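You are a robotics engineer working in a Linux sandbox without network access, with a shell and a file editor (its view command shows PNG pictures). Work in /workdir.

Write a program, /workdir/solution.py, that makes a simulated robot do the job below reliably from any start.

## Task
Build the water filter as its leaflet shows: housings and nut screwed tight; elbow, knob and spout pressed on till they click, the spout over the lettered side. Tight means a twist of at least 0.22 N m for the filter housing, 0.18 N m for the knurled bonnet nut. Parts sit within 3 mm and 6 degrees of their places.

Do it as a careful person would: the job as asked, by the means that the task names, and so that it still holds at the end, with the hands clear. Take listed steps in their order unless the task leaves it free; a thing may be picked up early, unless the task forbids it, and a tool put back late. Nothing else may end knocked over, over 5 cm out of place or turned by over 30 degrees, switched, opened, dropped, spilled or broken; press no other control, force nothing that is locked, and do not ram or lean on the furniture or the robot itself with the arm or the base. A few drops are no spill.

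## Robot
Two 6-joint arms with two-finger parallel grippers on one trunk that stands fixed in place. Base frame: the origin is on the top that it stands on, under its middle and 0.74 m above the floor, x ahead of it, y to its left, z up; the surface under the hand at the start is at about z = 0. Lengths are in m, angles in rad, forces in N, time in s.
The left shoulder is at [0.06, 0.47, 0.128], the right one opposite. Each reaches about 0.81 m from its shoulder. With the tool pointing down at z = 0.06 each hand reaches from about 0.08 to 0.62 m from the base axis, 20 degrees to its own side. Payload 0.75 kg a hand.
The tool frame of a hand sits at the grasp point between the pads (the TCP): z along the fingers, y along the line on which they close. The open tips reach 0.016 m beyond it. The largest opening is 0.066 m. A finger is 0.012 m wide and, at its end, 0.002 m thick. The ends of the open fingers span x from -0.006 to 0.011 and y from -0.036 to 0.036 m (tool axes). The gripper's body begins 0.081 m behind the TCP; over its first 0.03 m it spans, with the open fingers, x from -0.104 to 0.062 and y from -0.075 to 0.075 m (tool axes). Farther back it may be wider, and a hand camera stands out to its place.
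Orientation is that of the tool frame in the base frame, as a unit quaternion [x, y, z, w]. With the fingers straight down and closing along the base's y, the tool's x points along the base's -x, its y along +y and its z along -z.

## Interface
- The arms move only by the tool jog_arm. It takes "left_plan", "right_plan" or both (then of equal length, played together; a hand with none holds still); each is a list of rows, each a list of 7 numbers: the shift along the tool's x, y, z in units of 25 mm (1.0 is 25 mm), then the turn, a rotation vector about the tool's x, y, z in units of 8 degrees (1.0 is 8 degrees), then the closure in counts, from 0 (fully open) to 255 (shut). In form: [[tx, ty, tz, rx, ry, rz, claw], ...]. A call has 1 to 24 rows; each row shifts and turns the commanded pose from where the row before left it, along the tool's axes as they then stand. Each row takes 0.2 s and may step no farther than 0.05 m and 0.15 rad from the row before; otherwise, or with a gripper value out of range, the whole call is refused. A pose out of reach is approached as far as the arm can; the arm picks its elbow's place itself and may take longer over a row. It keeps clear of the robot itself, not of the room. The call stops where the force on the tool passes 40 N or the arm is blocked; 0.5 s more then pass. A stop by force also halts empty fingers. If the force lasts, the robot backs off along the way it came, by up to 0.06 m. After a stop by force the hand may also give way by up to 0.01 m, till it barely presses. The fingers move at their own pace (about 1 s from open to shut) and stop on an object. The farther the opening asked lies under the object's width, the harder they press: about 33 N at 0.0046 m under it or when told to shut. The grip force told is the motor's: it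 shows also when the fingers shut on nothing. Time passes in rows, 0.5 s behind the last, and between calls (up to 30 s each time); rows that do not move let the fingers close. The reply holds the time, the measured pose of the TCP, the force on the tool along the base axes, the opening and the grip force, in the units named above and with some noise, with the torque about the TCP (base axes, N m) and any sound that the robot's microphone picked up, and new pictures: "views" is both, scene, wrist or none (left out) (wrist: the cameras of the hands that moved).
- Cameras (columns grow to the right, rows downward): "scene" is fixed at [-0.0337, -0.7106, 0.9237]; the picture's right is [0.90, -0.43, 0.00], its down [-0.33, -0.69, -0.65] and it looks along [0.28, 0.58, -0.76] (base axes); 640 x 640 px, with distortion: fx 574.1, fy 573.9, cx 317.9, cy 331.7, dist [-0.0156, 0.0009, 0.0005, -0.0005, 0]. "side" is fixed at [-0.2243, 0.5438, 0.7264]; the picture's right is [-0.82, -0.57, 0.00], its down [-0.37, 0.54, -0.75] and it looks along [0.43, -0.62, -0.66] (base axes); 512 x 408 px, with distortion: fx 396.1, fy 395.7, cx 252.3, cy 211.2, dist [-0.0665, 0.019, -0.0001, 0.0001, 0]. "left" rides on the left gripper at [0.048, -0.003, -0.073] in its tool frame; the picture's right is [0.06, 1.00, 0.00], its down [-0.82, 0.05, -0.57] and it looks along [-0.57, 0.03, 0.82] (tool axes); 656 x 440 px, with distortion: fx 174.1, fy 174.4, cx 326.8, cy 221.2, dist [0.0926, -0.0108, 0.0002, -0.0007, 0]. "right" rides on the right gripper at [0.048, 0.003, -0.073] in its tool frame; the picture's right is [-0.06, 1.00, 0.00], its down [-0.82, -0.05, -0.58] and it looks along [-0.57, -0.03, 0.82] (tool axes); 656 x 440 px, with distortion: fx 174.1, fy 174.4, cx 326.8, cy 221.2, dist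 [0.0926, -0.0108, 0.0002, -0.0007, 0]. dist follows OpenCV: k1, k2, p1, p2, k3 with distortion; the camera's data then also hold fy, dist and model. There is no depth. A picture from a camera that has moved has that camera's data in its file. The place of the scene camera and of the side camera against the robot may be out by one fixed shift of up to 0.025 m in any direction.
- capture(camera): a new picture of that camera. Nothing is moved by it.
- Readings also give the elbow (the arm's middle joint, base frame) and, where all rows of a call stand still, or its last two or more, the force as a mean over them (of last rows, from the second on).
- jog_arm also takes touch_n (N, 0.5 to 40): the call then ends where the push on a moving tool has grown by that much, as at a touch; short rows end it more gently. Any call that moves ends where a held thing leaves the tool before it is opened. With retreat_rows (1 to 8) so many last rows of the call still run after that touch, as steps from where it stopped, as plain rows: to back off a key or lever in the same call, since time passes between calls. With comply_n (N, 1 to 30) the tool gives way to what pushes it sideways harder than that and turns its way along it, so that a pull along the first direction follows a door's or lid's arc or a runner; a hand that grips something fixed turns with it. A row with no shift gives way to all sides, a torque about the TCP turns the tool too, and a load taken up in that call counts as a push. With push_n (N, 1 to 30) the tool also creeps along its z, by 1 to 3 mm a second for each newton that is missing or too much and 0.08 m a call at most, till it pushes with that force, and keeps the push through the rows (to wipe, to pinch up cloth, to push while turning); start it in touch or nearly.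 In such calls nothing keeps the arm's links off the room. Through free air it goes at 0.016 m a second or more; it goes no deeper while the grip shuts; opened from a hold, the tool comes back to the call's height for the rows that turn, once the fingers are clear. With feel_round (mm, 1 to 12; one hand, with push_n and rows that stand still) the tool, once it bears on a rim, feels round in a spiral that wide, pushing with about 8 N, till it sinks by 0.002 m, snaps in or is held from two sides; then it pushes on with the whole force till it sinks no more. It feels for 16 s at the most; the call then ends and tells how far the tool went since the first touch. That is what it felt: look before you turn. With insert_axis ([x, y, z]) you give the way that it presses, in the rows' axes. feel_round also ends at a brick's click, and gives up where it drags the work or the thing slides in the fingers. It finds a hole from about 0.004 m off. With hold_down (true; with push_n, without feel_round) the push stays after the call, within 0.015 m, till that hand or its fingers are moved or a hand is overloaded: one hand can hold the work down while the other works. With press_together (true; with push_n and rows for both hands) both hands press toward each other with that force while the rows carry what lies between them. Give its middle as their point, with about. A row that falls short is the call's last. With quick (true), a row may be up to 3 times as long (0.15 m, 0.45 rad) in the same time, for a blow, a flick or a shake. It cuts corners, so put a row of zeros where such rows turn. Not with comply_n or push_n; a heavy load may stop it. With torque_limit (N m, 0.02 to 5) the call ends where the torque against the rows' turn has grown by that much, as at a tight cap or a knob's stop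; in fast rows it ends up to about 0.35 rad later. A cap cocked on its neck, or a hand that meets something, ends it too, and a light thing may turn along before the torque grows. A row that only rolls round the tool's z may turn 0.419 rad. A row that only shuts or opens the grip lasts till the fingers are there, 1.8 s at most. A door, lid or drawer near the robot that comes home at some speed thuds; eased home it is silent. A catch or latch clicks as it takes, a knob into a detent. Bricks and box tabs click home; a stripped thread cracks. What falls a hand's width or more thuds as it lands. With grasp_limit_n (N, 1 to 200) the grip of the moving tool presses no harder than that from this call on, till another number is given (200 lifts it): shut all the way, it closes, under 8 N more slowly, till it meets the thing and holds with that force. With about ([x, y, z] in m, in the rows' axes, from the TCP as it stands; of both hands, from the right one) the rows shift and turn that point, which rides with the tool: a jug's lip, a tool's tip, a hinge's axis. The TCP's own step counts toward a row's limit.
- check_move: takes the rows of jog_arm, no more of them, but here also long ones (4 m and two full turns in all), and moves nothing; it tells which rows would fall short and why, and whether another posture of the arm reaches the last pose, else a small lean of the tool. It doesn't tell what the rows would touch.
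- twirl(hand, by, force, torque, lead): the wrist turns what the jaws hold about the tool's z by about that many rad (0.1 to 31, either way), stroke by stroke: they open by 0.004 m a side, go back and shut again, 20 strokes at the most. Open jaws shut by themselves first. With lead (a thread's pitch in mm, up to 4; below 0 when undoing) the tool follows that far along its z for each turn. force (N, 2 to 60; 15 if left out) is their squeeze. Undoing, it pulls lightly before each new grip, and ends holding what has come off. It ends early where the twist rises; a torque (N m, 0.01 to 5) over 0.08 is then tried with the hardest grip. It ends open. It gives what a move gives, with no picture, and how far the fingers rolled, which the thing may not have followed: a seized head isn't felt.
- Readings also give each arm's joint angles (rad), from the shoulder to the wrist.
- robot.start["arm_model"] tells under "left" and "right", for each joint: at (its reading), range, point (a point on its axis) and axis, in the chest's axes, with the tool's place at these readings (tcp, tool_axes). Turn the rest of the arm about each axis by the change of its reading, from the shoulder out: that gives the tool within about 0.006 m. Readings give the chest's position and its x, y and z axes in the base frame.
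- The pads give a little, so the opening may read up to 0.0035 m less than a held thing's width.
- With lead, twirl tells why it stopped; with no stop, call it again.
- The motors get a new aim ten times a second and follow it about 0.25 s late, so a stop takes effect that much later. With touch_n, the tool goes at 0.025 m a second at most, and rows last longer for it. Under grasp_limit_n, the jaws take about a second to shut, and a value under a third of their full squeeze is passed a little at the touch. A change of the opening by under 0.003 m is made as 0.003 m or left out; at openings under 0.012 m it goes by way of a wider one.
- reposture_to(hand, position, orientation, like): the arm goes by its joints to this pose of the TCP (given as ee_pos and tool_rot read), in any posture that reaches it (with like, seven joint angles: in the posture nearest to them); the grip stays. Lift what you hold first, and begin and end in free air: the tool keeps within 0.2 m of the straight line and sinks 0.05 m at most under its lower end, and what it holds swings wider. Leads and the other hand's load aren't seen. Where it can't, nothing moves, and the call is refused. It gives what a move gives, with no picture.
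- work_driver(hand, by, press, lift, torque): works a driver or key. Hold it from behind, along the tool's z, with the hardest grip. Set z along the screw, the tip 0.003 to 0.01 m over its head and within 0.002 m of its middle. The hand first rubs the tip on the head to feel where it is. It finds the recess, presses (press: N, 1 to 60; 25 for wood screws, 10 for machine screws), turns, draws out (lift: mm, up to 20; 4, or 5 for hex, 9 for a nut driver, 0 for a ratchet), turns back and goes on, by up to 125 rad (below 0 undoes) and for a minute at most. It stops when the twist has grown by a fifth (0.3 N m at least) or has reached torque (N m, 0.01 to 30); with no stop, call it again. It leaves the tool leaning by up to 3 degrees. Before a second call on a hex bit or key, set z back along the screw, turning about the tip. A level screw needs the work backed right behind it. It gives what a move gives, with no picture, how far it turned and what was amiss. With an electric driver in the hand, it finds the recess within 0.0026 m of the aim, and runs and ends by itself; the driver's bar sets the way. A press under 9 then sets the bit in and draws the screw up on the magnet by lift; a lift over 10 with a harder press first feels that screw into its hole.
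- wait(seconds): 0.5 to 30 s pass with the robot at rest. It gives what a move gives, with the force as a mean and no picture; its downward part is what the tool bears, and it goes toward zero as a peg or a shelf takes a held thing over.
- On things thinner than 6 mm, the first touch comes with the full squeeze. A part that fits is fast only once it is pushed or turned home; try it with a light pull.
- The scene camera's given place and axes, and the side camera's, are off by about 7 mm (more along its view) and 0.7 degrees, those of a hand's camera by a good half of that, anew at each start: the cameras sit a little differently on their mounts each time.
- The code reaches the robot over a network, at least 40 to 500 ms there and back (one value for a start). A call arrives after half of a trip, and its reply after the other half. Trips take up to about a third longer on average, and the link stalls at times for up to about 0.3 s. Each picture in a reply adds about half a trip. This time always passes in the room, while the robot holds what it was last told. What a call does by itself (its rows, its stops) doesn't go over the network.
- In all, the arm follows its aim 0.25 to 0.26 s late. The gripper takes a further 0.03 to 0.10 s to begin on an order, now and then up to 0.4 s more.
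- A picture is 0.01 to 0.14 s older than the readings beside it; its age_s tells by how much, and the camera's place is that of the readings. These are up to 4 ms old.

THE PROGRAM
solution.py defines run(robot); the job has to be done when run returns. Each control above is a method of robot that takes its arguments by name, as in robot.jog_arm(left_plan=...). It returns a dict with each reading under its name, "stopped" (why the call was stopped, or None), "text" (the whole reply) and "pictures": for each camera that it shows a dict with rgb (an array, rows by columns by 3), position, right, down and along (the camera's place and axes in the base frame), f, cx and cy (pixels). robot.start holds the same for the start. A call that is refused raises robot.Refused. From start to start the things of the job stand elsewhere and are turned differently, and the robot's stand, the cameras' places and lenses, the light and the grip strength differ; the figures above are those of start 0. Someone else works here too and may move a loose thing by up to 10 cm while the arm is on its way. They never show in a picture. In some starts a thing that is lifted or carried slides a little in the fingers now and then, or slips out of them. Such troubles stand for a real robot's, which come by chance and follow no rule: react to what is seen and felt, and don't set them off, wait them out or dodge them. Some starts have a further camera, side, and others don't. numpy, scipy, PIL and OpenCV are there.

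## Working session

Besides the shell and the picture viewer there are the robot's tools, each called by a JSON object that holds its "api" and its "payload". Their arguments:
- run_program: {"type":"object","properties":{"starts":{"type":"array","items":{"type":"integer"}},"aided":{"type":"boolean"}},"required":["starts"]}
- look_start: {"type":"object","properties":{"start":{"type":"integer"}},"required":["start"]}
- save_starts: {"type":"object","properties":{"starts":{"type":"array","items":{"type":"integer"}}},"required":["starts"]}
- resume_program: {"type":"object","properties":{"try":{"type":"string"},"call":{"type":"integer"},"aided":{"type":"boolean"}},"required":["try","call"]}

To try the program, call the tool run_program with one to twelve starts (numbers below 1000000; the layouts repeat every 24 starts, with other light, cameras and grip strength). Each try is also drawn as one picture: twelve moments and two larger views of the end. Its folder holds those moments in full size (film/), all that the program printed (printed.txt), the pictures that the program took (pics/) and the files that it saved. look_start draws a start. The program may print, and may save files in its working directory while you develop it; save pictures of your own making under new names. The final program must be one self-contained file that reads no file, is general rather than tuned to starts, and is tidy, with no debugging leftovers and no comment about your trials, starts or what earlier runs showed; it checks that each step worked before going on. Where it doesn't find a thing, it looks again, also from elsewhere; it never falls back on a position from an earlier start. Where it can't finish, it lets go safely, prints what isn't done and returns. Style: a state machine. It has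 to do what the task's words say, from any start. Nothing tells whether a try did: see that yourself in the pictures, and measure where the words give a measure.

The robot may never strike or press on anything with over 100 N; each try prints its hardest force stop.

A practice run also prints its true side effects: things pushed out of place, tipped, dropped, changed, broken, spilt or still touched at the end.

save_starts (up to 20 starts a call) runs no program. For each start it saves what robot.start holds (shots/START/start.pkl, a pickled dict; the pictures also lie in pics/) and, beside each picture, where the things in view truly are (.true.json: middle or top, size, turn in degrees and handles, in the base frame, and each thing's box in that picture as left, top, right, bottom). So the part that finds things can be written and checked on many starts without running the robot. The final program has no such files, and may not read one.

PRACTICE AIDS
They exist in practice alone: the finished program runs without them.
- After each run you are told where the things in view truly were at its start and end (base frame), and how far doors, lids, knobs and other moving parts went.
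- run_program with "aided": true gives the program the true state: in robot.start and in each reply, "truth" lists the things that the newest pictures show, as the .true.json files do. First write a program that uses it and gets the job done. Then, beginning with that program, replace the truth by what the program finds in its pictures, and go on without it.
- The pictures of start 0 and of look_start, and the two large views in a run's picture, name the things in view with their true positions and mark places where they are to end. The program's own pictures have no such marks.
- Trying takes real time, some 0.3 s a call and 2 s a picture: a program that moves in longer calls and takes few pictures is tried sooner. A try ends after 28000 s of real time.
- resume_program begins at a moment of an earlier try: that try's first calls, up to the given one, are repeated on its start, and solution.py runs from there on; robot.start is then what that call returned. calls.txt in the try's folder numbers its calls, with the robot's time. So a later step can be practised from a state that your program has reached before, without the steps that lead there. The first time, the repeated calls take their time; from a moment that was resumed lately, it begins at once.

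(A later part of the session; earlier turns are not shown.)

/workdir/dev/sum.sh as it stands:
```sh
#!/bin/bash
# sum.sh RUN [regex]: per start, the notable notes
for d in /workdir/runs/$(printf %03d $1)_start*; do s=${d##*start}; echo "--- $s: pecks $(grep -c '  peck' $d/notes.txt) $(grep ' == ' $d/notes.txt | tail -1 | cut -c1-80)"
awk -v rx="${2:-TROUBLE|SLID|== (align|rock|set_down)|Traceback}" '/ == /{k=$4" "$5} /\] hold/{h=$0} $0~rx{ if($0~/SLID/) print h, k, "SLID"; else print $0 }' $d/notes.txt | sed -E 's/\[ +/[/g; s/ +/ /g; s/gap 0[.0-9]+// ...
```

{"api": "run_program", "payload": {"starts": [103,107,108,109,110,111,112,113,114,115]}}

```text
start 103: the program ran to its end; ended at 1956 s after 975 calls; force stops 1, the hardest at 45 N; side effects: none; picture: runs/037_start103/film.png
truly, at the start (base frame, m): filter base middle [0.185, -0.054, 0.028], turned -86.0 degrees; green check valve middle [0.111, 0.176, 0.006], turned -57.0 degrees; red gasket middle [0.156, 0.348, 0.014], turned -92.0 degrees; pleated sediment cartridge middle [0.152, 0.189, 0.043], turned -92.0 degrees; cartridge stopper middle [0.203, -0.363, 0.024], turned -89.0 degrees; red gasket middle [0.153, 0.256, 0.014], turned -92.0 degrees; carbon cartridge middle [0.242, 0.258, 0.043], turned -115.0 degrees; cartridge stopper middle [0.204, -0.413, 0.024], turned -89.0 degrees; brass valve core middle [0.026, -0.191, 0.023], turned -58.0 degrees; spout collar middle [0.088, -0.199, 0.008], turned -107.0 degrees; inlet elbow middle [0.201, -0.296, 0.029], turned -89.0 degrees; filter housing middle [0.33, 0.141, 0.065], turned -111.0 degrees; filter housing middle [0.355, 0.295, 0.065], turned -83.0 degrees; knurled bonnet nut middle [0.409, -0.158, 0.007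], turned -52.0 degrees; blue tap knob middle [0.307, -0.407, 0.012], turned -101.0 degrees; gooseneck spout middle [0.184, -0.468, 0.072], turned -89.0 degrees
truly, at the end (base frame, m): filter base middle [0.184, -0.053, 0.028], turned -86.0 degrees; red gasket middle [0.179, 0.022, 0.032], turned 167.0 degrees; pleated sediment cartridge middle [0.179, 0.022, 0.087], turned -13.0 degrees; cartridge stopper middle [0.185, -0.062, 0.131], turned -118.0 degrees; red gasket middle [0.185, -0.063, 0.032], turned 180.0 degrees; carbon cartridge middle [0.185, -0.062, 0.087], turned -114.0 degrees; cartridge stopper middle [0.18, 0.023, 0.131], turned 79.0 degrees; brass valve core middle [0.189, -0.127, 0.053], turned -52.0 degrees; spout collar middle [0.192, -0.183, 0.038], turned 108.0 degrees; inlet elbow middle [0.175, 0.088, 0.061], turned -86.0 degrees; filter housing middle [0.185, -0.062, 0.1], turned -142.0 degrees; filter housing middle [0.179, 0.023, 0.1], turned -69.0 degrees; knurled bonnet nut middle [0.189, -0.127, 0.05], turned 111.0 degrees; blue tap knob middle [0.189, -0.127, 0.078], turned -40.0 degrees; gooseneck spout middle [0.171, -0.185, 0.096], turned -85.0 degrees; fittings rack middle [0.203, -0.378, 0.011], turned -89.0 degrees
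The filter is built.

start 107: the program ran to its end; ended at 1864 s after 989 calls; force stops 0; side effects: none; picture: runs/037_start107/film.png
truly, at the start (base frame, m): filter base middle [0.166, -0.03, 0.028], turned -104.0 degrees; red gasket middle [0.031, 0.29, 0.014], turned -84.0 degrees; pleated sediment cartridge middle [0.169, 0.23, 0.043], turned -79.0 degrees; cartridge stopper middle [0.249, -0.358, 0.024], turned -86.0 degrees; red gasket middle [0.04, 0.199, 0.014], turned -84.0 degrees; carbon cartridge middle [0.287, 0.281, 0.043], turned -107.0 degrees; cartridge stopper middle [0.253, -0.408, 0.024], turned -86.0 degrees; brass valve core middle [0.12, -0.349, 0.023], turned -101.0 degrees; spout collar middle [0.047, -0.174, 0.008], turned -95.0 degrees; inlet elbow middle [0.244, -0.291, 0.029], turned -86.0 degrees; filter housing middle [0.347, 0.101, 0.065], turned -104.0 degrees; filter housing middle [0.381, 0.226, 0.065], turned -112.0 degrees; knurled bonnet nut middle [0.384, -0.286, 0.007], turned -88.0 degrees; blue tap knob middle [0.36, -0.34, 0.012], turned -108.0 degrees; gooseneck spout middle [0.236, -0.465, 0.072], turned -86.0 degrees; fittings rack middle [0.25, -0.373, 0.011], turned -86.0 degrees
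truly, at the end (base frame, m): filter base middle [0.167, -0.03, 0.028], turned -104.0 degrees; red gasket middle [0.186, 0.044, 0.033], turned -46.0 degrees; pleated sediment cartridge middle [0.186, 0.044, 0.087], turned -31.0 degrees; cartridge stopper middle [0.164, -0.039, 0.131], turned -132.0 degrees; red gasket middle [0.164, -0.039, 0.033], turned -18.0 degrees; carbon cartridge middle [0.164, -0.039, 0.087], turned -107.0 degrees; cartridge stopper middle [0.186, 0.044, 0.131], turned 67.0 degrees; brass valve core middle [0.148, -0.101, 0.053], turned 132.0 degrees; spout collar middle [0.134, -0.155, 0.038], turned 148.0 degrees; inlet elbow middle [0.202, 0.107, 0.061], turned -104.0 degrees; filter housing middle [0.164, -0.039, 0.1], turned -108.0 degrees; filter housing middle [0.186, 0.044, 0.1], turned -99.0 degrees; knurled bonnet nut middle [0.148, -0.102, 0.05], turned -92.0 degrees; blue tap knob middle [0.148, -0.101, 0.078], turned -62.0 degrees; gooseneck spout middle [0.114, -0.15, 0.096], turned -105.0 degrees; fittings rack middle [0.249, -0.373, 0.011], turned -86.0 degrees
The filter is built.

start 108: the program ran to its end; ended at 4265 s after 1831 calls; force stops 1, the hardest at 40 N; side effects: none; picture: runs/037_start108/film.png
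truly, at the start (base frame, m): filter base middle [0.18, -0.042, 0.028], turned -79.0 degrees; green check valve middle [0.048, 0.157, 0.006], turned -60.0 degrees; red gasket middle [0.112, 0.324, 0.014], turned -60.0 degrees; pleated sediment cartridge middle [0.234, 0.188, 0.043], turned -91.0 degrees; cartridge stopper middle [0.226, -0.398, 0.024], turned -90.0 degrees; red gasket middle [0.158, 0.244, 0.014], turned -60.0 degrees; carbon cartridge middle [0.354, 0.167, 0.043], turned -86.0 degrees; cartridge stopper middle [0.225, -0.448, 0.024], turned -90.0 degrees; brass valve core middle [0.092, -0.36, 0.023], turned -64.0 degrees; spout collar middle [0.025, -0.217, 0.008], turned -66.0 degrees; inlet elbow middle [0.226, -0.33, 0.029], turned -90.0 degrees; filter housing middle [0.365, 0.065, 0.065], turned -113.0 degrees; filter housing middle [0.408, 0.291, 0.065], turned -124.0 degrees; knurled bonnet nut middle [0.272, -0.249, 0.007], turned -113.0 degrees; blue tap knob middle [0.345, -0.292, 0.012], turned -107.0 degrees; gooseneck spout middle [0.199, -0.506, 0.072], turned -91.0 degrees
truly, at the end (base frame, m): filter base middle [0.18, -0.042, 0.028], turned -79.0 degrees; green check valve middle [0.154, 0.09, 0.036], turned 24.0 degrees; red gasket middle [0.165, 0.033, 0.033], turned -172.0 degrees; pleated sediment cartridge middle [0.166, 0.033, 0.087], turned 160.0 degrees; cartridge stopper middle [0.182, -0.05, 0.131], turned -94.0 degrees; red gasket middle [0.181, -0.051, 0.032], turned 6.0 degrees; carbon cartridge middle [0.182, -0.05, 0.087], turned -105.0 degrees; cartridge stopper middle [0.166, 0.033, 0.131], turned 86.0 degrees; brass valve core middle [0.194, -0.114, 0.053], turned -174.0 degrees; spout collar middle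 [0.204, -0.17, 0.038], turned 162.0 degrees; inlet elbow middle [0.153, 0.097, 0.061], turned -78.0 degrees; filter housing middle [0.182, -0.051, 0.1], turned -170.0 degrees; filter housing middle [0.165, 0.033, 0.1], turned 109.0 degrees; knurled bonnet nut middle [0.194, -0.115, 0.05], turned -106.0 degrees; blue tap knob middle [0.194, -0.114, 0.078], turned -50.0 degrees; gooseneck spout middle [0.169, -0.155, 0.027], turned -109.0 degrees
spout, sight: it is not seen in its seat
spout, approach: it is not where it was
spout, search: it is nowhere to be seen
spout, search: it is nowhere to be seen
spout, search: it is nowhere to be seen
spout, search: it is nowhere to be seen
spout, search: it is nowhere to be seen
spout, search: it is nowhere to be seen
spout, search: it is nowhere to be seen
Not done: spout

start 109: the program ran to its end; ended at 1613 s after 967 calls; force stops 0; side effects: none; picture: runs/037_start109/film.png
truly, at the start (base frame, m): filter base middle [0.159, -0.036, 0.028], turned -75.0 degrees; red gasket middle [0.04, 0.329, 0.014], turned -57.0 degrees; pleated sediment cartridge middle [0.185, 0.204, 0.043], turned -107.0 degrees; cartridge stopper middle [0.238, -0.378, 0.024], turned -91.0 degrees; red gasket middle [0.09, 0.252, 0.014], turned -57.0 degrees; carbon cartridge middle [0.269, 0.292, 0.043], turned -62.0 degrees; cartridge stopper middle [0.237, -0.428, 0.024], turned -91.0 degrees; brass valve core middle [0.284, -0.251, 0.023], turned -52.0 degrees; spout collar middle [0.152, -0.251, 0.008], turned -69.0 degrees; inlet elbow middle [0.239, -0.311, 0.029], turned -91.0 degrees; filter housing middle [0.367, 0.192, 0.065], turned -64.0 degrees; filter housing middle [0.381, 0.307, 0.065],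 turned -74.0 degrees; knurled bonnet nut middle [0.31, -0.186, 0.007], turned -111.0 degrees; blue tap knob middle [0.331, -0.328, 0.012], turned -64.0 degrees; gooseneck spout middle [0.214, -0.483, 0.072], turned -91.0 degrees; fittings rack middle [0.237, -0.393, 0.011], turned -91.0 degrees
truly, at the end (base frame, m): filter base middle [0.159, -0.038, 0.028], turned -75.0 degrees; red gasket middle [0.161, -0.046, 0.032], turned -167.0 degrees; pleated sediment cartridge middle [0.139, 0.035, 0.087], turned -46.0 degrees; cartridge stopper middle [0.161, -0.047, 0.131], turned -103.0 degrees; red gasket middle [0.139, 0.035, 0.032], turned -137.0 degrees; carbon cartridge middle [0.161, -0.047, 0.087], turned -134.0 degrees; cartridge stopper middle [0.139, 0.035, 0.131], turned 15.0 degrees; brass valve core middle [0.178, -0.11, 0.053], turned -12.0 degrees; spout collar middle [0.193, -0.163, 0.038], turned -174.0 degrees; inlet elbow middle [0.121, 0.098, 0.061], turned -74.0 degrees; filter housing middle [0.161, -0.047, 0.1], turned -142.0 degrees; filter housing middle [0.139, 0.035, 0.1], turned -34.0 degrees; knurled bonnet nut middle [0.178, -0.11, 0.05], turned -100.0 degrees; blue tap knob middle [0.178, -0.11, 0.078], turned -3.0 degrees; gooseneck spout middle [0.173, -0.17, 0.096], turned -74.0 degrees; fittings rack middle [0.235, -0.393, 0.011], turned -91.0 degrees
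The filter is built.

start 110: the program ran to its end; ended at 1849 s after 1072 calls; force stops 0; side effects: none; picture: runs/037_start110/film.png
truly, at the start (base frame, m): filter base middle [0.14, -0.053, 0.028], turned -101.0 degrees; green check valve middle [0.174, 0.188, 0.006], turned -115.0 degrees; red gasket middle [0.096, 0.338, 0.014], turned -81.0 degrees; pleated sediment cartridge middle [0.274, 0.182, 0.043], turned -101.0 degrees; cartridge stopper middle [0.259, -0.361, 0.024], turned -89.0 degrees; red gasket middle [0.11, 0.247, 0.014], turned -81.0 degrees; carbon cartridge middle [0.217, 0.242, 0.043], turned -94.0 degrees; cartridge stopper middle [0.26, -0.411, 0.024], turned -89.0 degrees; brass valve core middle [0.027, -0.309, 0.023], turned -91.0 degrees; spout collar middle [0.124, -0.305, 0.008], turned -86.0 degrees; inlet elbow middle [0.258, -0.293, 0.029], turned -89.0 degrees; filter housing middle [0.354, 0.074, 0.065], turned -97.0 degrees; filter housing middle [0.311, 0.283, 0.065], turned -86.0 degrees; knurled bonnet nut middle [0.331, -0.203, 0.007], turned -124.0 degrees; blue tap knob middle [0.358, -0.275, 0.012], turned -96.0 degrees; gooseneck spout middle [0.24, -0.466, 0.072], turned -89.0 degrees
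truly, at the end (base frame, m): filter base middle [0.14, -0.053, 0.028], turned -101.0 degrees; green check valve middle [0.166, 0.078, 0.036], turned -157.0 degrees; red gasket middle [0.138, -0.061, 0.032], turned -7.0 degrees; pleated sediment cartridge middle [0.155, 0.022, 0.087], turned -67.0 degrees; cartridge stopper middle [0.138, -0.061, 0.131], turned -134.0 degrees; red gasket middle [0.155, 0.022, 0.032], turned -46.0 degrees; carbon cartridge middle [0.138, -0.062, 0.087], turned 88.0 degrees; cartridge stopper middle [0.155, 0.022, 0.131], turned 123.0 degrees; brass valve core middle [0.125, -0.125, 0.053], turned -154.0 degrees; spout collar middle [0.115, -0.18, 0.038], turned 124.0 degrees; inlet elbow middle [0.167, 0.086, 0.061], turned -99.0 degrees; filter housing middle [0.138, -0.062, 0.1], turned -114.0 degrees; filter housing middle [0.155, 0.022, 0.1], turned -72.0 degrees; knurled bonnet nut middle [0.125, -0.126, 0.05], turned -73.0 degrees; blue tap knob middle [0.125, -0.125, 0.078], turned -33.0 degrees; gooseneck spout middle [0.093, -0.177, 0.096], turned -100.0 degrees
valve core, bring: it is no longer held as it was taken
The filter is built.

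start 111: the program ran to its end; ended at 2728 s after 1369 calls; force stops 0; side effects: none; picture: runs/037_start111/film.png
truly, at the start (base frame, m): filter base middle [0.21, -0.058, 0.028], turned -92.0 degrees; green check valve middle [0.097, 0.031, 0.006], turned -54.0 degrees; red gasket middle [0.007, 0.211, 0.014], turned -73.0 degrees; pleated sediment cartridge middle [0.23, 0.182, 0.043], turned -94.0 degrees; cartridge stopper middle [0.255, -0.432, 0.024], turned -87.0 degrees; red gasket middle [0.033, 0.123, 0.014], turned -73.0 degrees; carbon cartridge middle [0.313, 0.201, 0.043], turned -104.0 degrees; cartridge stopper middle [0.292, -0.508, 0.033], turned -146.0 degrees; brass valve core middle [0.048, -0.248, 0.023], turned -96.0 degrees; spout collar middle [0.132, -0.278, 0.008], turned -102.0 degrees; inlet elbow middle [0.246, -0.466, 0.03], turned 106.0 degrees; filter housing middle [0.407, 0.188, 0.065], turned -100.0 degrees; filter housing middle [0.335, 0.281, 0.065], turned -107.0 degrees; knurled bonnet nut middle [0.334, -0.251, 0.007], turned -82.0 degrees; blue tap knob middle [0.329, -0.312, 0.012], turned -90.0 degrees; gooseneck spout middle [0.232, -0.536, 0.021], turned -158.0 degrees
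truly, at the end (base frame, m): filter base middle [0.21, -0.058, 0.028], turned -92.0 degrees; red gasket middle [0.213, 0.019, 0.033], turned 178.0 degrees; pleated sediment cartridge middle [0.213, 0.018, 0.087], turned -37.0 degrees; cartridge stopper middle [0.213, 0.018, 0.131], turned -74.0 degrees; red gasket middle [0.21, -0.066, 0.032], turned -21.0 degrees; carbon cartridge middle [0.21, -0.067, 0.087], turned 177.0 degrees; cartridge stopper middle [0.21, -0.067, 0.131], turned 77.0 degrees; brass valve core middle [0.208, -0.132, 0.053], turned -107.0 degrees; spout collar middle [0.206, -0.188, 0.038], turned 121.0 degrees; inlet elbow middle [0.215, 0.084, 0.061], turned -91.0 degrees; filter housing middle [0.21, -0.067, 0.1], turned -93.0 degrees; filter housing middle [0.213, 0.018, 0.1], turned -97.0 degrees; knurled bonnet nut middle [0.208, -0.132, 0.05], turned -93.0 degrees; blue tap knob middle [0.208, -0.132, 0.078], turned -47.0 degrees; gooseneck spout middle [0.185, -0.186, 0.096], turned -95.0 degrees; fittings rack middle [0.259, -0.447, 0.011], turned -75.0 degrees
The filter is built.

start 112: the program ran to its end; ended at 1529 s after 922 calls; force stops 0; side effects: none; picture: runs/037_start112/film.png
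truly, at the start (base frame, m): filter base middle [0.202, -0.047, 0.028], turned -99.0 degrees; green check valve middle [0.276, 0.154, 0.006], turned -118.0 degrees; red gasket middle [0.069, 0.286, 0.014], turned -79.0 degrees; pleated sediment cartridge middle [0.26, 0.211, 0.043], turned -96.0 degrees; cartridge stopper middle [0.248, -0.358, 0.024], turned -80.0 degrees; red gasket middle [0.087, 0.196, 0.014], turned -79.0 degrees; carbon cartridge middle [0.221, 0.291, 0.043], turned -64.0 degrees; cartridge stopper middle [0.256, -0.407, 0.024], turned -80.0 degrees; brass valve core middle [0.02, -0.246, 0.023], turned -92.0 degrees; spout collar middle [0.123, -0.246, 0.008], turned -91.0 degrees; inlet elbow middle [0.237, -0.291, 0.029], turned -80.0 degrees; filter housing middle [0.336, 0.087, 0.065], turned -91.0 degrees; filter housing middle [0.443, 0.27, 0.065], turned -121.0 degrees; knurled bonnet nut middle [0.347, -0.208, 0.007], turned -75.0 degrees; blue tap knob middle [0.347, -0.294, 0.012], turned -67.0 degrees; gooseneck spout middle [0.245, -0.465, 0.072], turned -80.0 degrees
truly, at the end (base frame, m): filter base middle [0.201, -0.048, 0.028], turned -99.0 degrees; red gasket middle [0.199, -0.058, 0.033], turned -4.0 degrees; pleated sediment cartridge middle [0.213, 0.027, 0.087], turned -60.0 degrees; cartridge stopper middle [0.199, -0.057, 0.131], turned -121.0 degrees; red gasket middle [0.213, 0.026, 0.032], turned -43.0 degrees; carbon cartridge middle [0.199, -0.057, 0.087], turned -42.0 degrees; cartridge stopper middle [0.214, 0.027, 0.131], turned 29.0 degrees; brass valve core middle [0.189, -0.122, 0.053], turned -110.0 degrees; spout collar middle [0.181, -0.176, 0.038], turned 124.0 degrees; inlet elbow middle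 [0.224, 0.091, 0.061], turned -98.0 degrees; filter housing middle [0.2, -0.057, 0.1], turned -120.0 degrees; filter housing middle [0.213, 0.027, 0.1], turned -121.0 degrees; knurled bonnet nut middle [0.189, -0.121, 0.05], turned -71.0 degrees; blue tap knob middle [0.189, -0.122, 0.078], turned -32.0 degrees; gooseneck spout middle [0.159, -0.173, 0.096], turned -99.0 degrees; fittings rack middle [0.25, -0.373, 0.011], turned -80.0 degrees
The filter is built.

start 113: the program ran to its end; ended at 3217 s after 1336 calls; force stops 0; side effects: none; picture: runs/037_start113/film.png
truly, at the start (base frame, m): filter base middle [0.185, -0.038, 0.028], turned -98.0 degrees; green check valve middle [0.194, 0.149, 0.006], turned -110.0 degrees; red gasket middle [0.001, 0.189, 0.014], turned -61.0 degrees; pleated sediment cartridge middle [0.175, 0.208, 0.043], turned -82.0 degrees; cartridge stopper middle [0.227, -0.35, 0.024], turned -90.0 degrees; red gasket middle [0.045, 0.109, 0.014], turned -61.0 degrees; carbon cartridge middle [0.24, 0.266, 0.043], turned -88.0 degrees; cartridge stopper middle [0.227, -0.4, 0.024], turned -90.0 degrees; brass valve core middle [0.039, -0.211, 0.023], turned -116.0 degrees; spout collar middle [0.147, -0.256, 0.008], turned -106.0 degrees; inlet elbow middle [0.227, -0.282, 0.029], turned -90.0 degrees; filter housing middle [0.327, 0.177, 0.065], turned -106.0 degrees; filter housing middle [0.458, 0.235, 0.065], turned -70.0 degrees; knurled bonnet nut middle [0.335, -0.212, 0.007], turned -62.0 degrees; blue tap knob middle [0.323, -0.343, 0.012], turned -65.0 degrees; gooseneck spout middle [0.205, -0.454, 0.072], turned -92.0 degrees
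truly, at the end (base frame, m): filter base middle [0.185, -0.038, 0.028], turned -98.0 degrees; green check valve middle [0.204, 0.094, 0.036], turned 170.0 degrees; red gasket middle [0.183, -0.048, 0.033], turned -10.0 degrees; pleated sediment cartridge middle [0.087, 0.077, 0.016], turned 3.0 degrees; cartridge stopper middle [0.056, -0.016, 0.017], turned 27.0 degrees; red gasket middle [0.197, 0.037, 0.033], turned 169.0 degrees; carbon cartridge middle [0.077, -0.055, 0.016], turned 30.0 degrees; cartridge stopper middle [0.085, 0.122, 0.016], turned -177.0 degrees; brass valve core middle [0.039, -0.211, 0.023], turned -116.0 degrees; spout collar middle [0.147, -0.256, 0.008], turned -106.0 degrees; inlet elbow middle [0.206, 0.102, 0.061], turned -98.0 degrees; filter housing middle [0.327, 0.177, 0.065], turned -106.0 degrees; filter housing middle [0.458, 0.235, 0.065], turned -70.0 degrees; knurled bonnet nut middle [0.335, -0.212, 0.007], turned -62.0 degrees; blue tap knob middle [0.323, -0.343, 0.012], turned -65.0 degrees; gooseneck spout middle [0.204, -0.455, 0.072], turned -92.0 degrees
stopper, press: it does not go home
stopper, search: it is nowhere to be seen
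stopper, search: it is nowhere to be seen
stopper, search: it is nowhere to be seen
stopper, search: it is nowhere to be seen
stopper, search: it is nowhere to be seen
stopper, search: it is nowhere to be seen
stopper, search: it is nowhere to be seen
stopper, search: it is nowhere to be seen
Not done: stopper, housing, housing, valve core, bonnet nut, knob, collar, spout

start 114: the program ran to its end; ended at 1661 s after 984 calls; force stops 0; side effects: none; picture: runs/037_start114/film.png
truly, at the start (base frame, m): filter base middle [0.171, -0.041, 0.028], turned -89.0 degrees; green check valve middle [0.248, 0.192, 0.006], turned -61.0 degrees; red gasket middle [0.019, 0.213, 0.014], turned -63.0 degrees; pleated sediment cartridge middle [0.337, 0.193, 0.043], turned -66.0 degrees; cartridge stopper middle [0.242, -0.373, 0.024], turned -95.0 degrees; red gasket middle [0.061, 0.131, 0.014], turned -63.0 degrees; carbon cartridge middle [0.224, 0.248, 0.043], turned -80.0 degrees; cartridge stopper middle [0.237, -0.423, 0.024], turned -95.0 degrees; brass valve core middle [0.144, -0.325, 0.023], turned -67.0 degrees; spout collar middle [0.03, -0.171, 0.008], turned -54.0 degrees; inlet elbow middle [0.247, -0.306, 0.029], turned -95.0 degrees; filter housing middle [0.325, 0.078, 0.065], turned -115.0 degrees; filter housing middle [0.388, 0.298, 0.065], turned -123.0 degrees; knurled bonnet nut middle [0.339, -0.2, 0.007], turned -101.0 degrees; blue tap knob middle [0.344, -0.311, 0.012], turned -71.0 degrees; gooseneck spout middle [0.212, -0.476, 0.072], turned -95.0 degrees
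truly, at the end (base frame, m): filter base middle [0.171, -0.041, 0.028], turned -89.0 degrees; red gasket middle [0.17, 0.034, 0.032], turned 174.0 degrees; pleated sediment cartridge middle [0.17, 0.035, 0.087], turned -16.0 degrees; cartridge stopper middle [0.17, 0.035, 0.131], turned -79.0 degrees; red gasket middle [0.171, -0.049, 0.032], turned 1.0 degrees; carbon cartridge middle [0.172, -0.049, 0.087], turned -79.0 degrees; cartridge stopper middle [0.172, -0.049, 0.131], turned 147.0 degrees; brass valve core middle [0.173, -0.115, 0.053], turned -38.0 degrees; spout collar middle [0.174, -0.17, 0.038], turned -171.0 degrees; inlet elbow middle [0.168, 0.101, 0.061], turned -88.0 degrees; filter housing middle [0.171, -0.05, 0.1], turned -103.0 degrees; filter housing middle [0.17, 0.035, 0.1], turned -114.0 degrees; knurled bonnet nut middle [0.172, -0.115, 0.05], turned -102.0 degrees; blue tap knob middle [0.173, -0.115, 0.078], turned -24.0 degrees; gooseneck spout middle [0.152, -0.17, 0.096], turned -91.0 degrees; fittings rack middle [0.239, -0.388, 0.011], turned -95.0 degrees
The filter is built.

start 115: the program ran to its end; ended at 1775 s after 1056 calls; force stops 0; side effects: none; picture: runs/037_start115/film.png
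truly, at the start (base frame, m): filter base middle [0.134, -0.046, 0.028], turned -95.0 degrees; green check valve middle [0.091, 0.144, 0.006], turned -98.0 degrees; red gasket middle [0.101, 0.329, 0.014], turned -86.0 degrees; pleated sediment cartridge middle [0.341, 0.151, 0.043], turned -66.0 degrees; cartridge stopper middle [0.251, -0.392, 0.024], turned -84.0 degrees; red gasket middle [0.107, 0.237, 0.014], turned -86.0 degrees; carbon cartridge middle [0.295, 0.258, 0.043], turned -97.0 degrees; cartridge stopper middle [0.256, -0.442, 0.024], turned -84.0 degrees; brass valve core middle [0.161, -0.38, 0.023], turned -86.0 degrees; spout collar middle [0.272, -0.128, 0.008], turned -55.0 degrees; inlet elbow middle [0.244, -0.325, 0.029], turned -84.0 degrees; filter housing middle [0.292, 0.055, 0.065], turned -57.0 degrees; filter housing middle [0.396, 0.237, 0.065], turned -64.0 degrees; knurled bonnet nut middle [0.337, -0.187, 0.007], turned -116.0 degrees; blue tap knob middle [0.331, -0.249, 0.012], turned -83.0 degrees; gooseneck spout middle [0.237, -0.509, 0.071], turned -68.0 degrees
truly, at the end (base frame, m): filter base middle [0.134, -0.044, 0.028], turned -95.0 degrees; red gasket middle [0.14, 0.031, 0.033], turned -42.0 degrees; pleated sediment cartridge middle [0.14, 0.031, 0.087], turned -34.0 degrees; cartridge stopper middle [0.14, 0.031, 0.131], turned -119.0 degrees; red gasket middle [0.133, -0.052, 0.033], turned -14.0 degrees; carbon cartridge middle [0.133, -0.053, 0.087], turned -116.0 degrees; cartridge stopper middle [0.133, -0.053, 0.131], turned -20.0 degrees; brass valve core middle [0.127, -0.118, 0.053], turned 136.0 degrees; spout collar middle [0.123, -0.174, 0.038], turned -176.0 degrees; inlet elbow middle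 [0.145, 0.097, 0.061], turned -94.0 degrees; filter housing middle [0.14, 0.032, 0.1], turned -6.0 degrees; filter housing middle [0.133, -0.053, 0.1], turned -177.0 degrees; knurled bonnet nut middle [0.127, -0.118, 0.05], turned -113.0 degrees; blue tap knob middle [0.127, -0.118, 0.078], turned -43.0 degrees; gooseneck spout middle [0.101, -0.172, 0.096], turned -94.0 degrees; fittings rack middle [0.252, -0.407, 0.011], turned -84.0 degrees
housing, insert: it does not go in
The filter is built.
```

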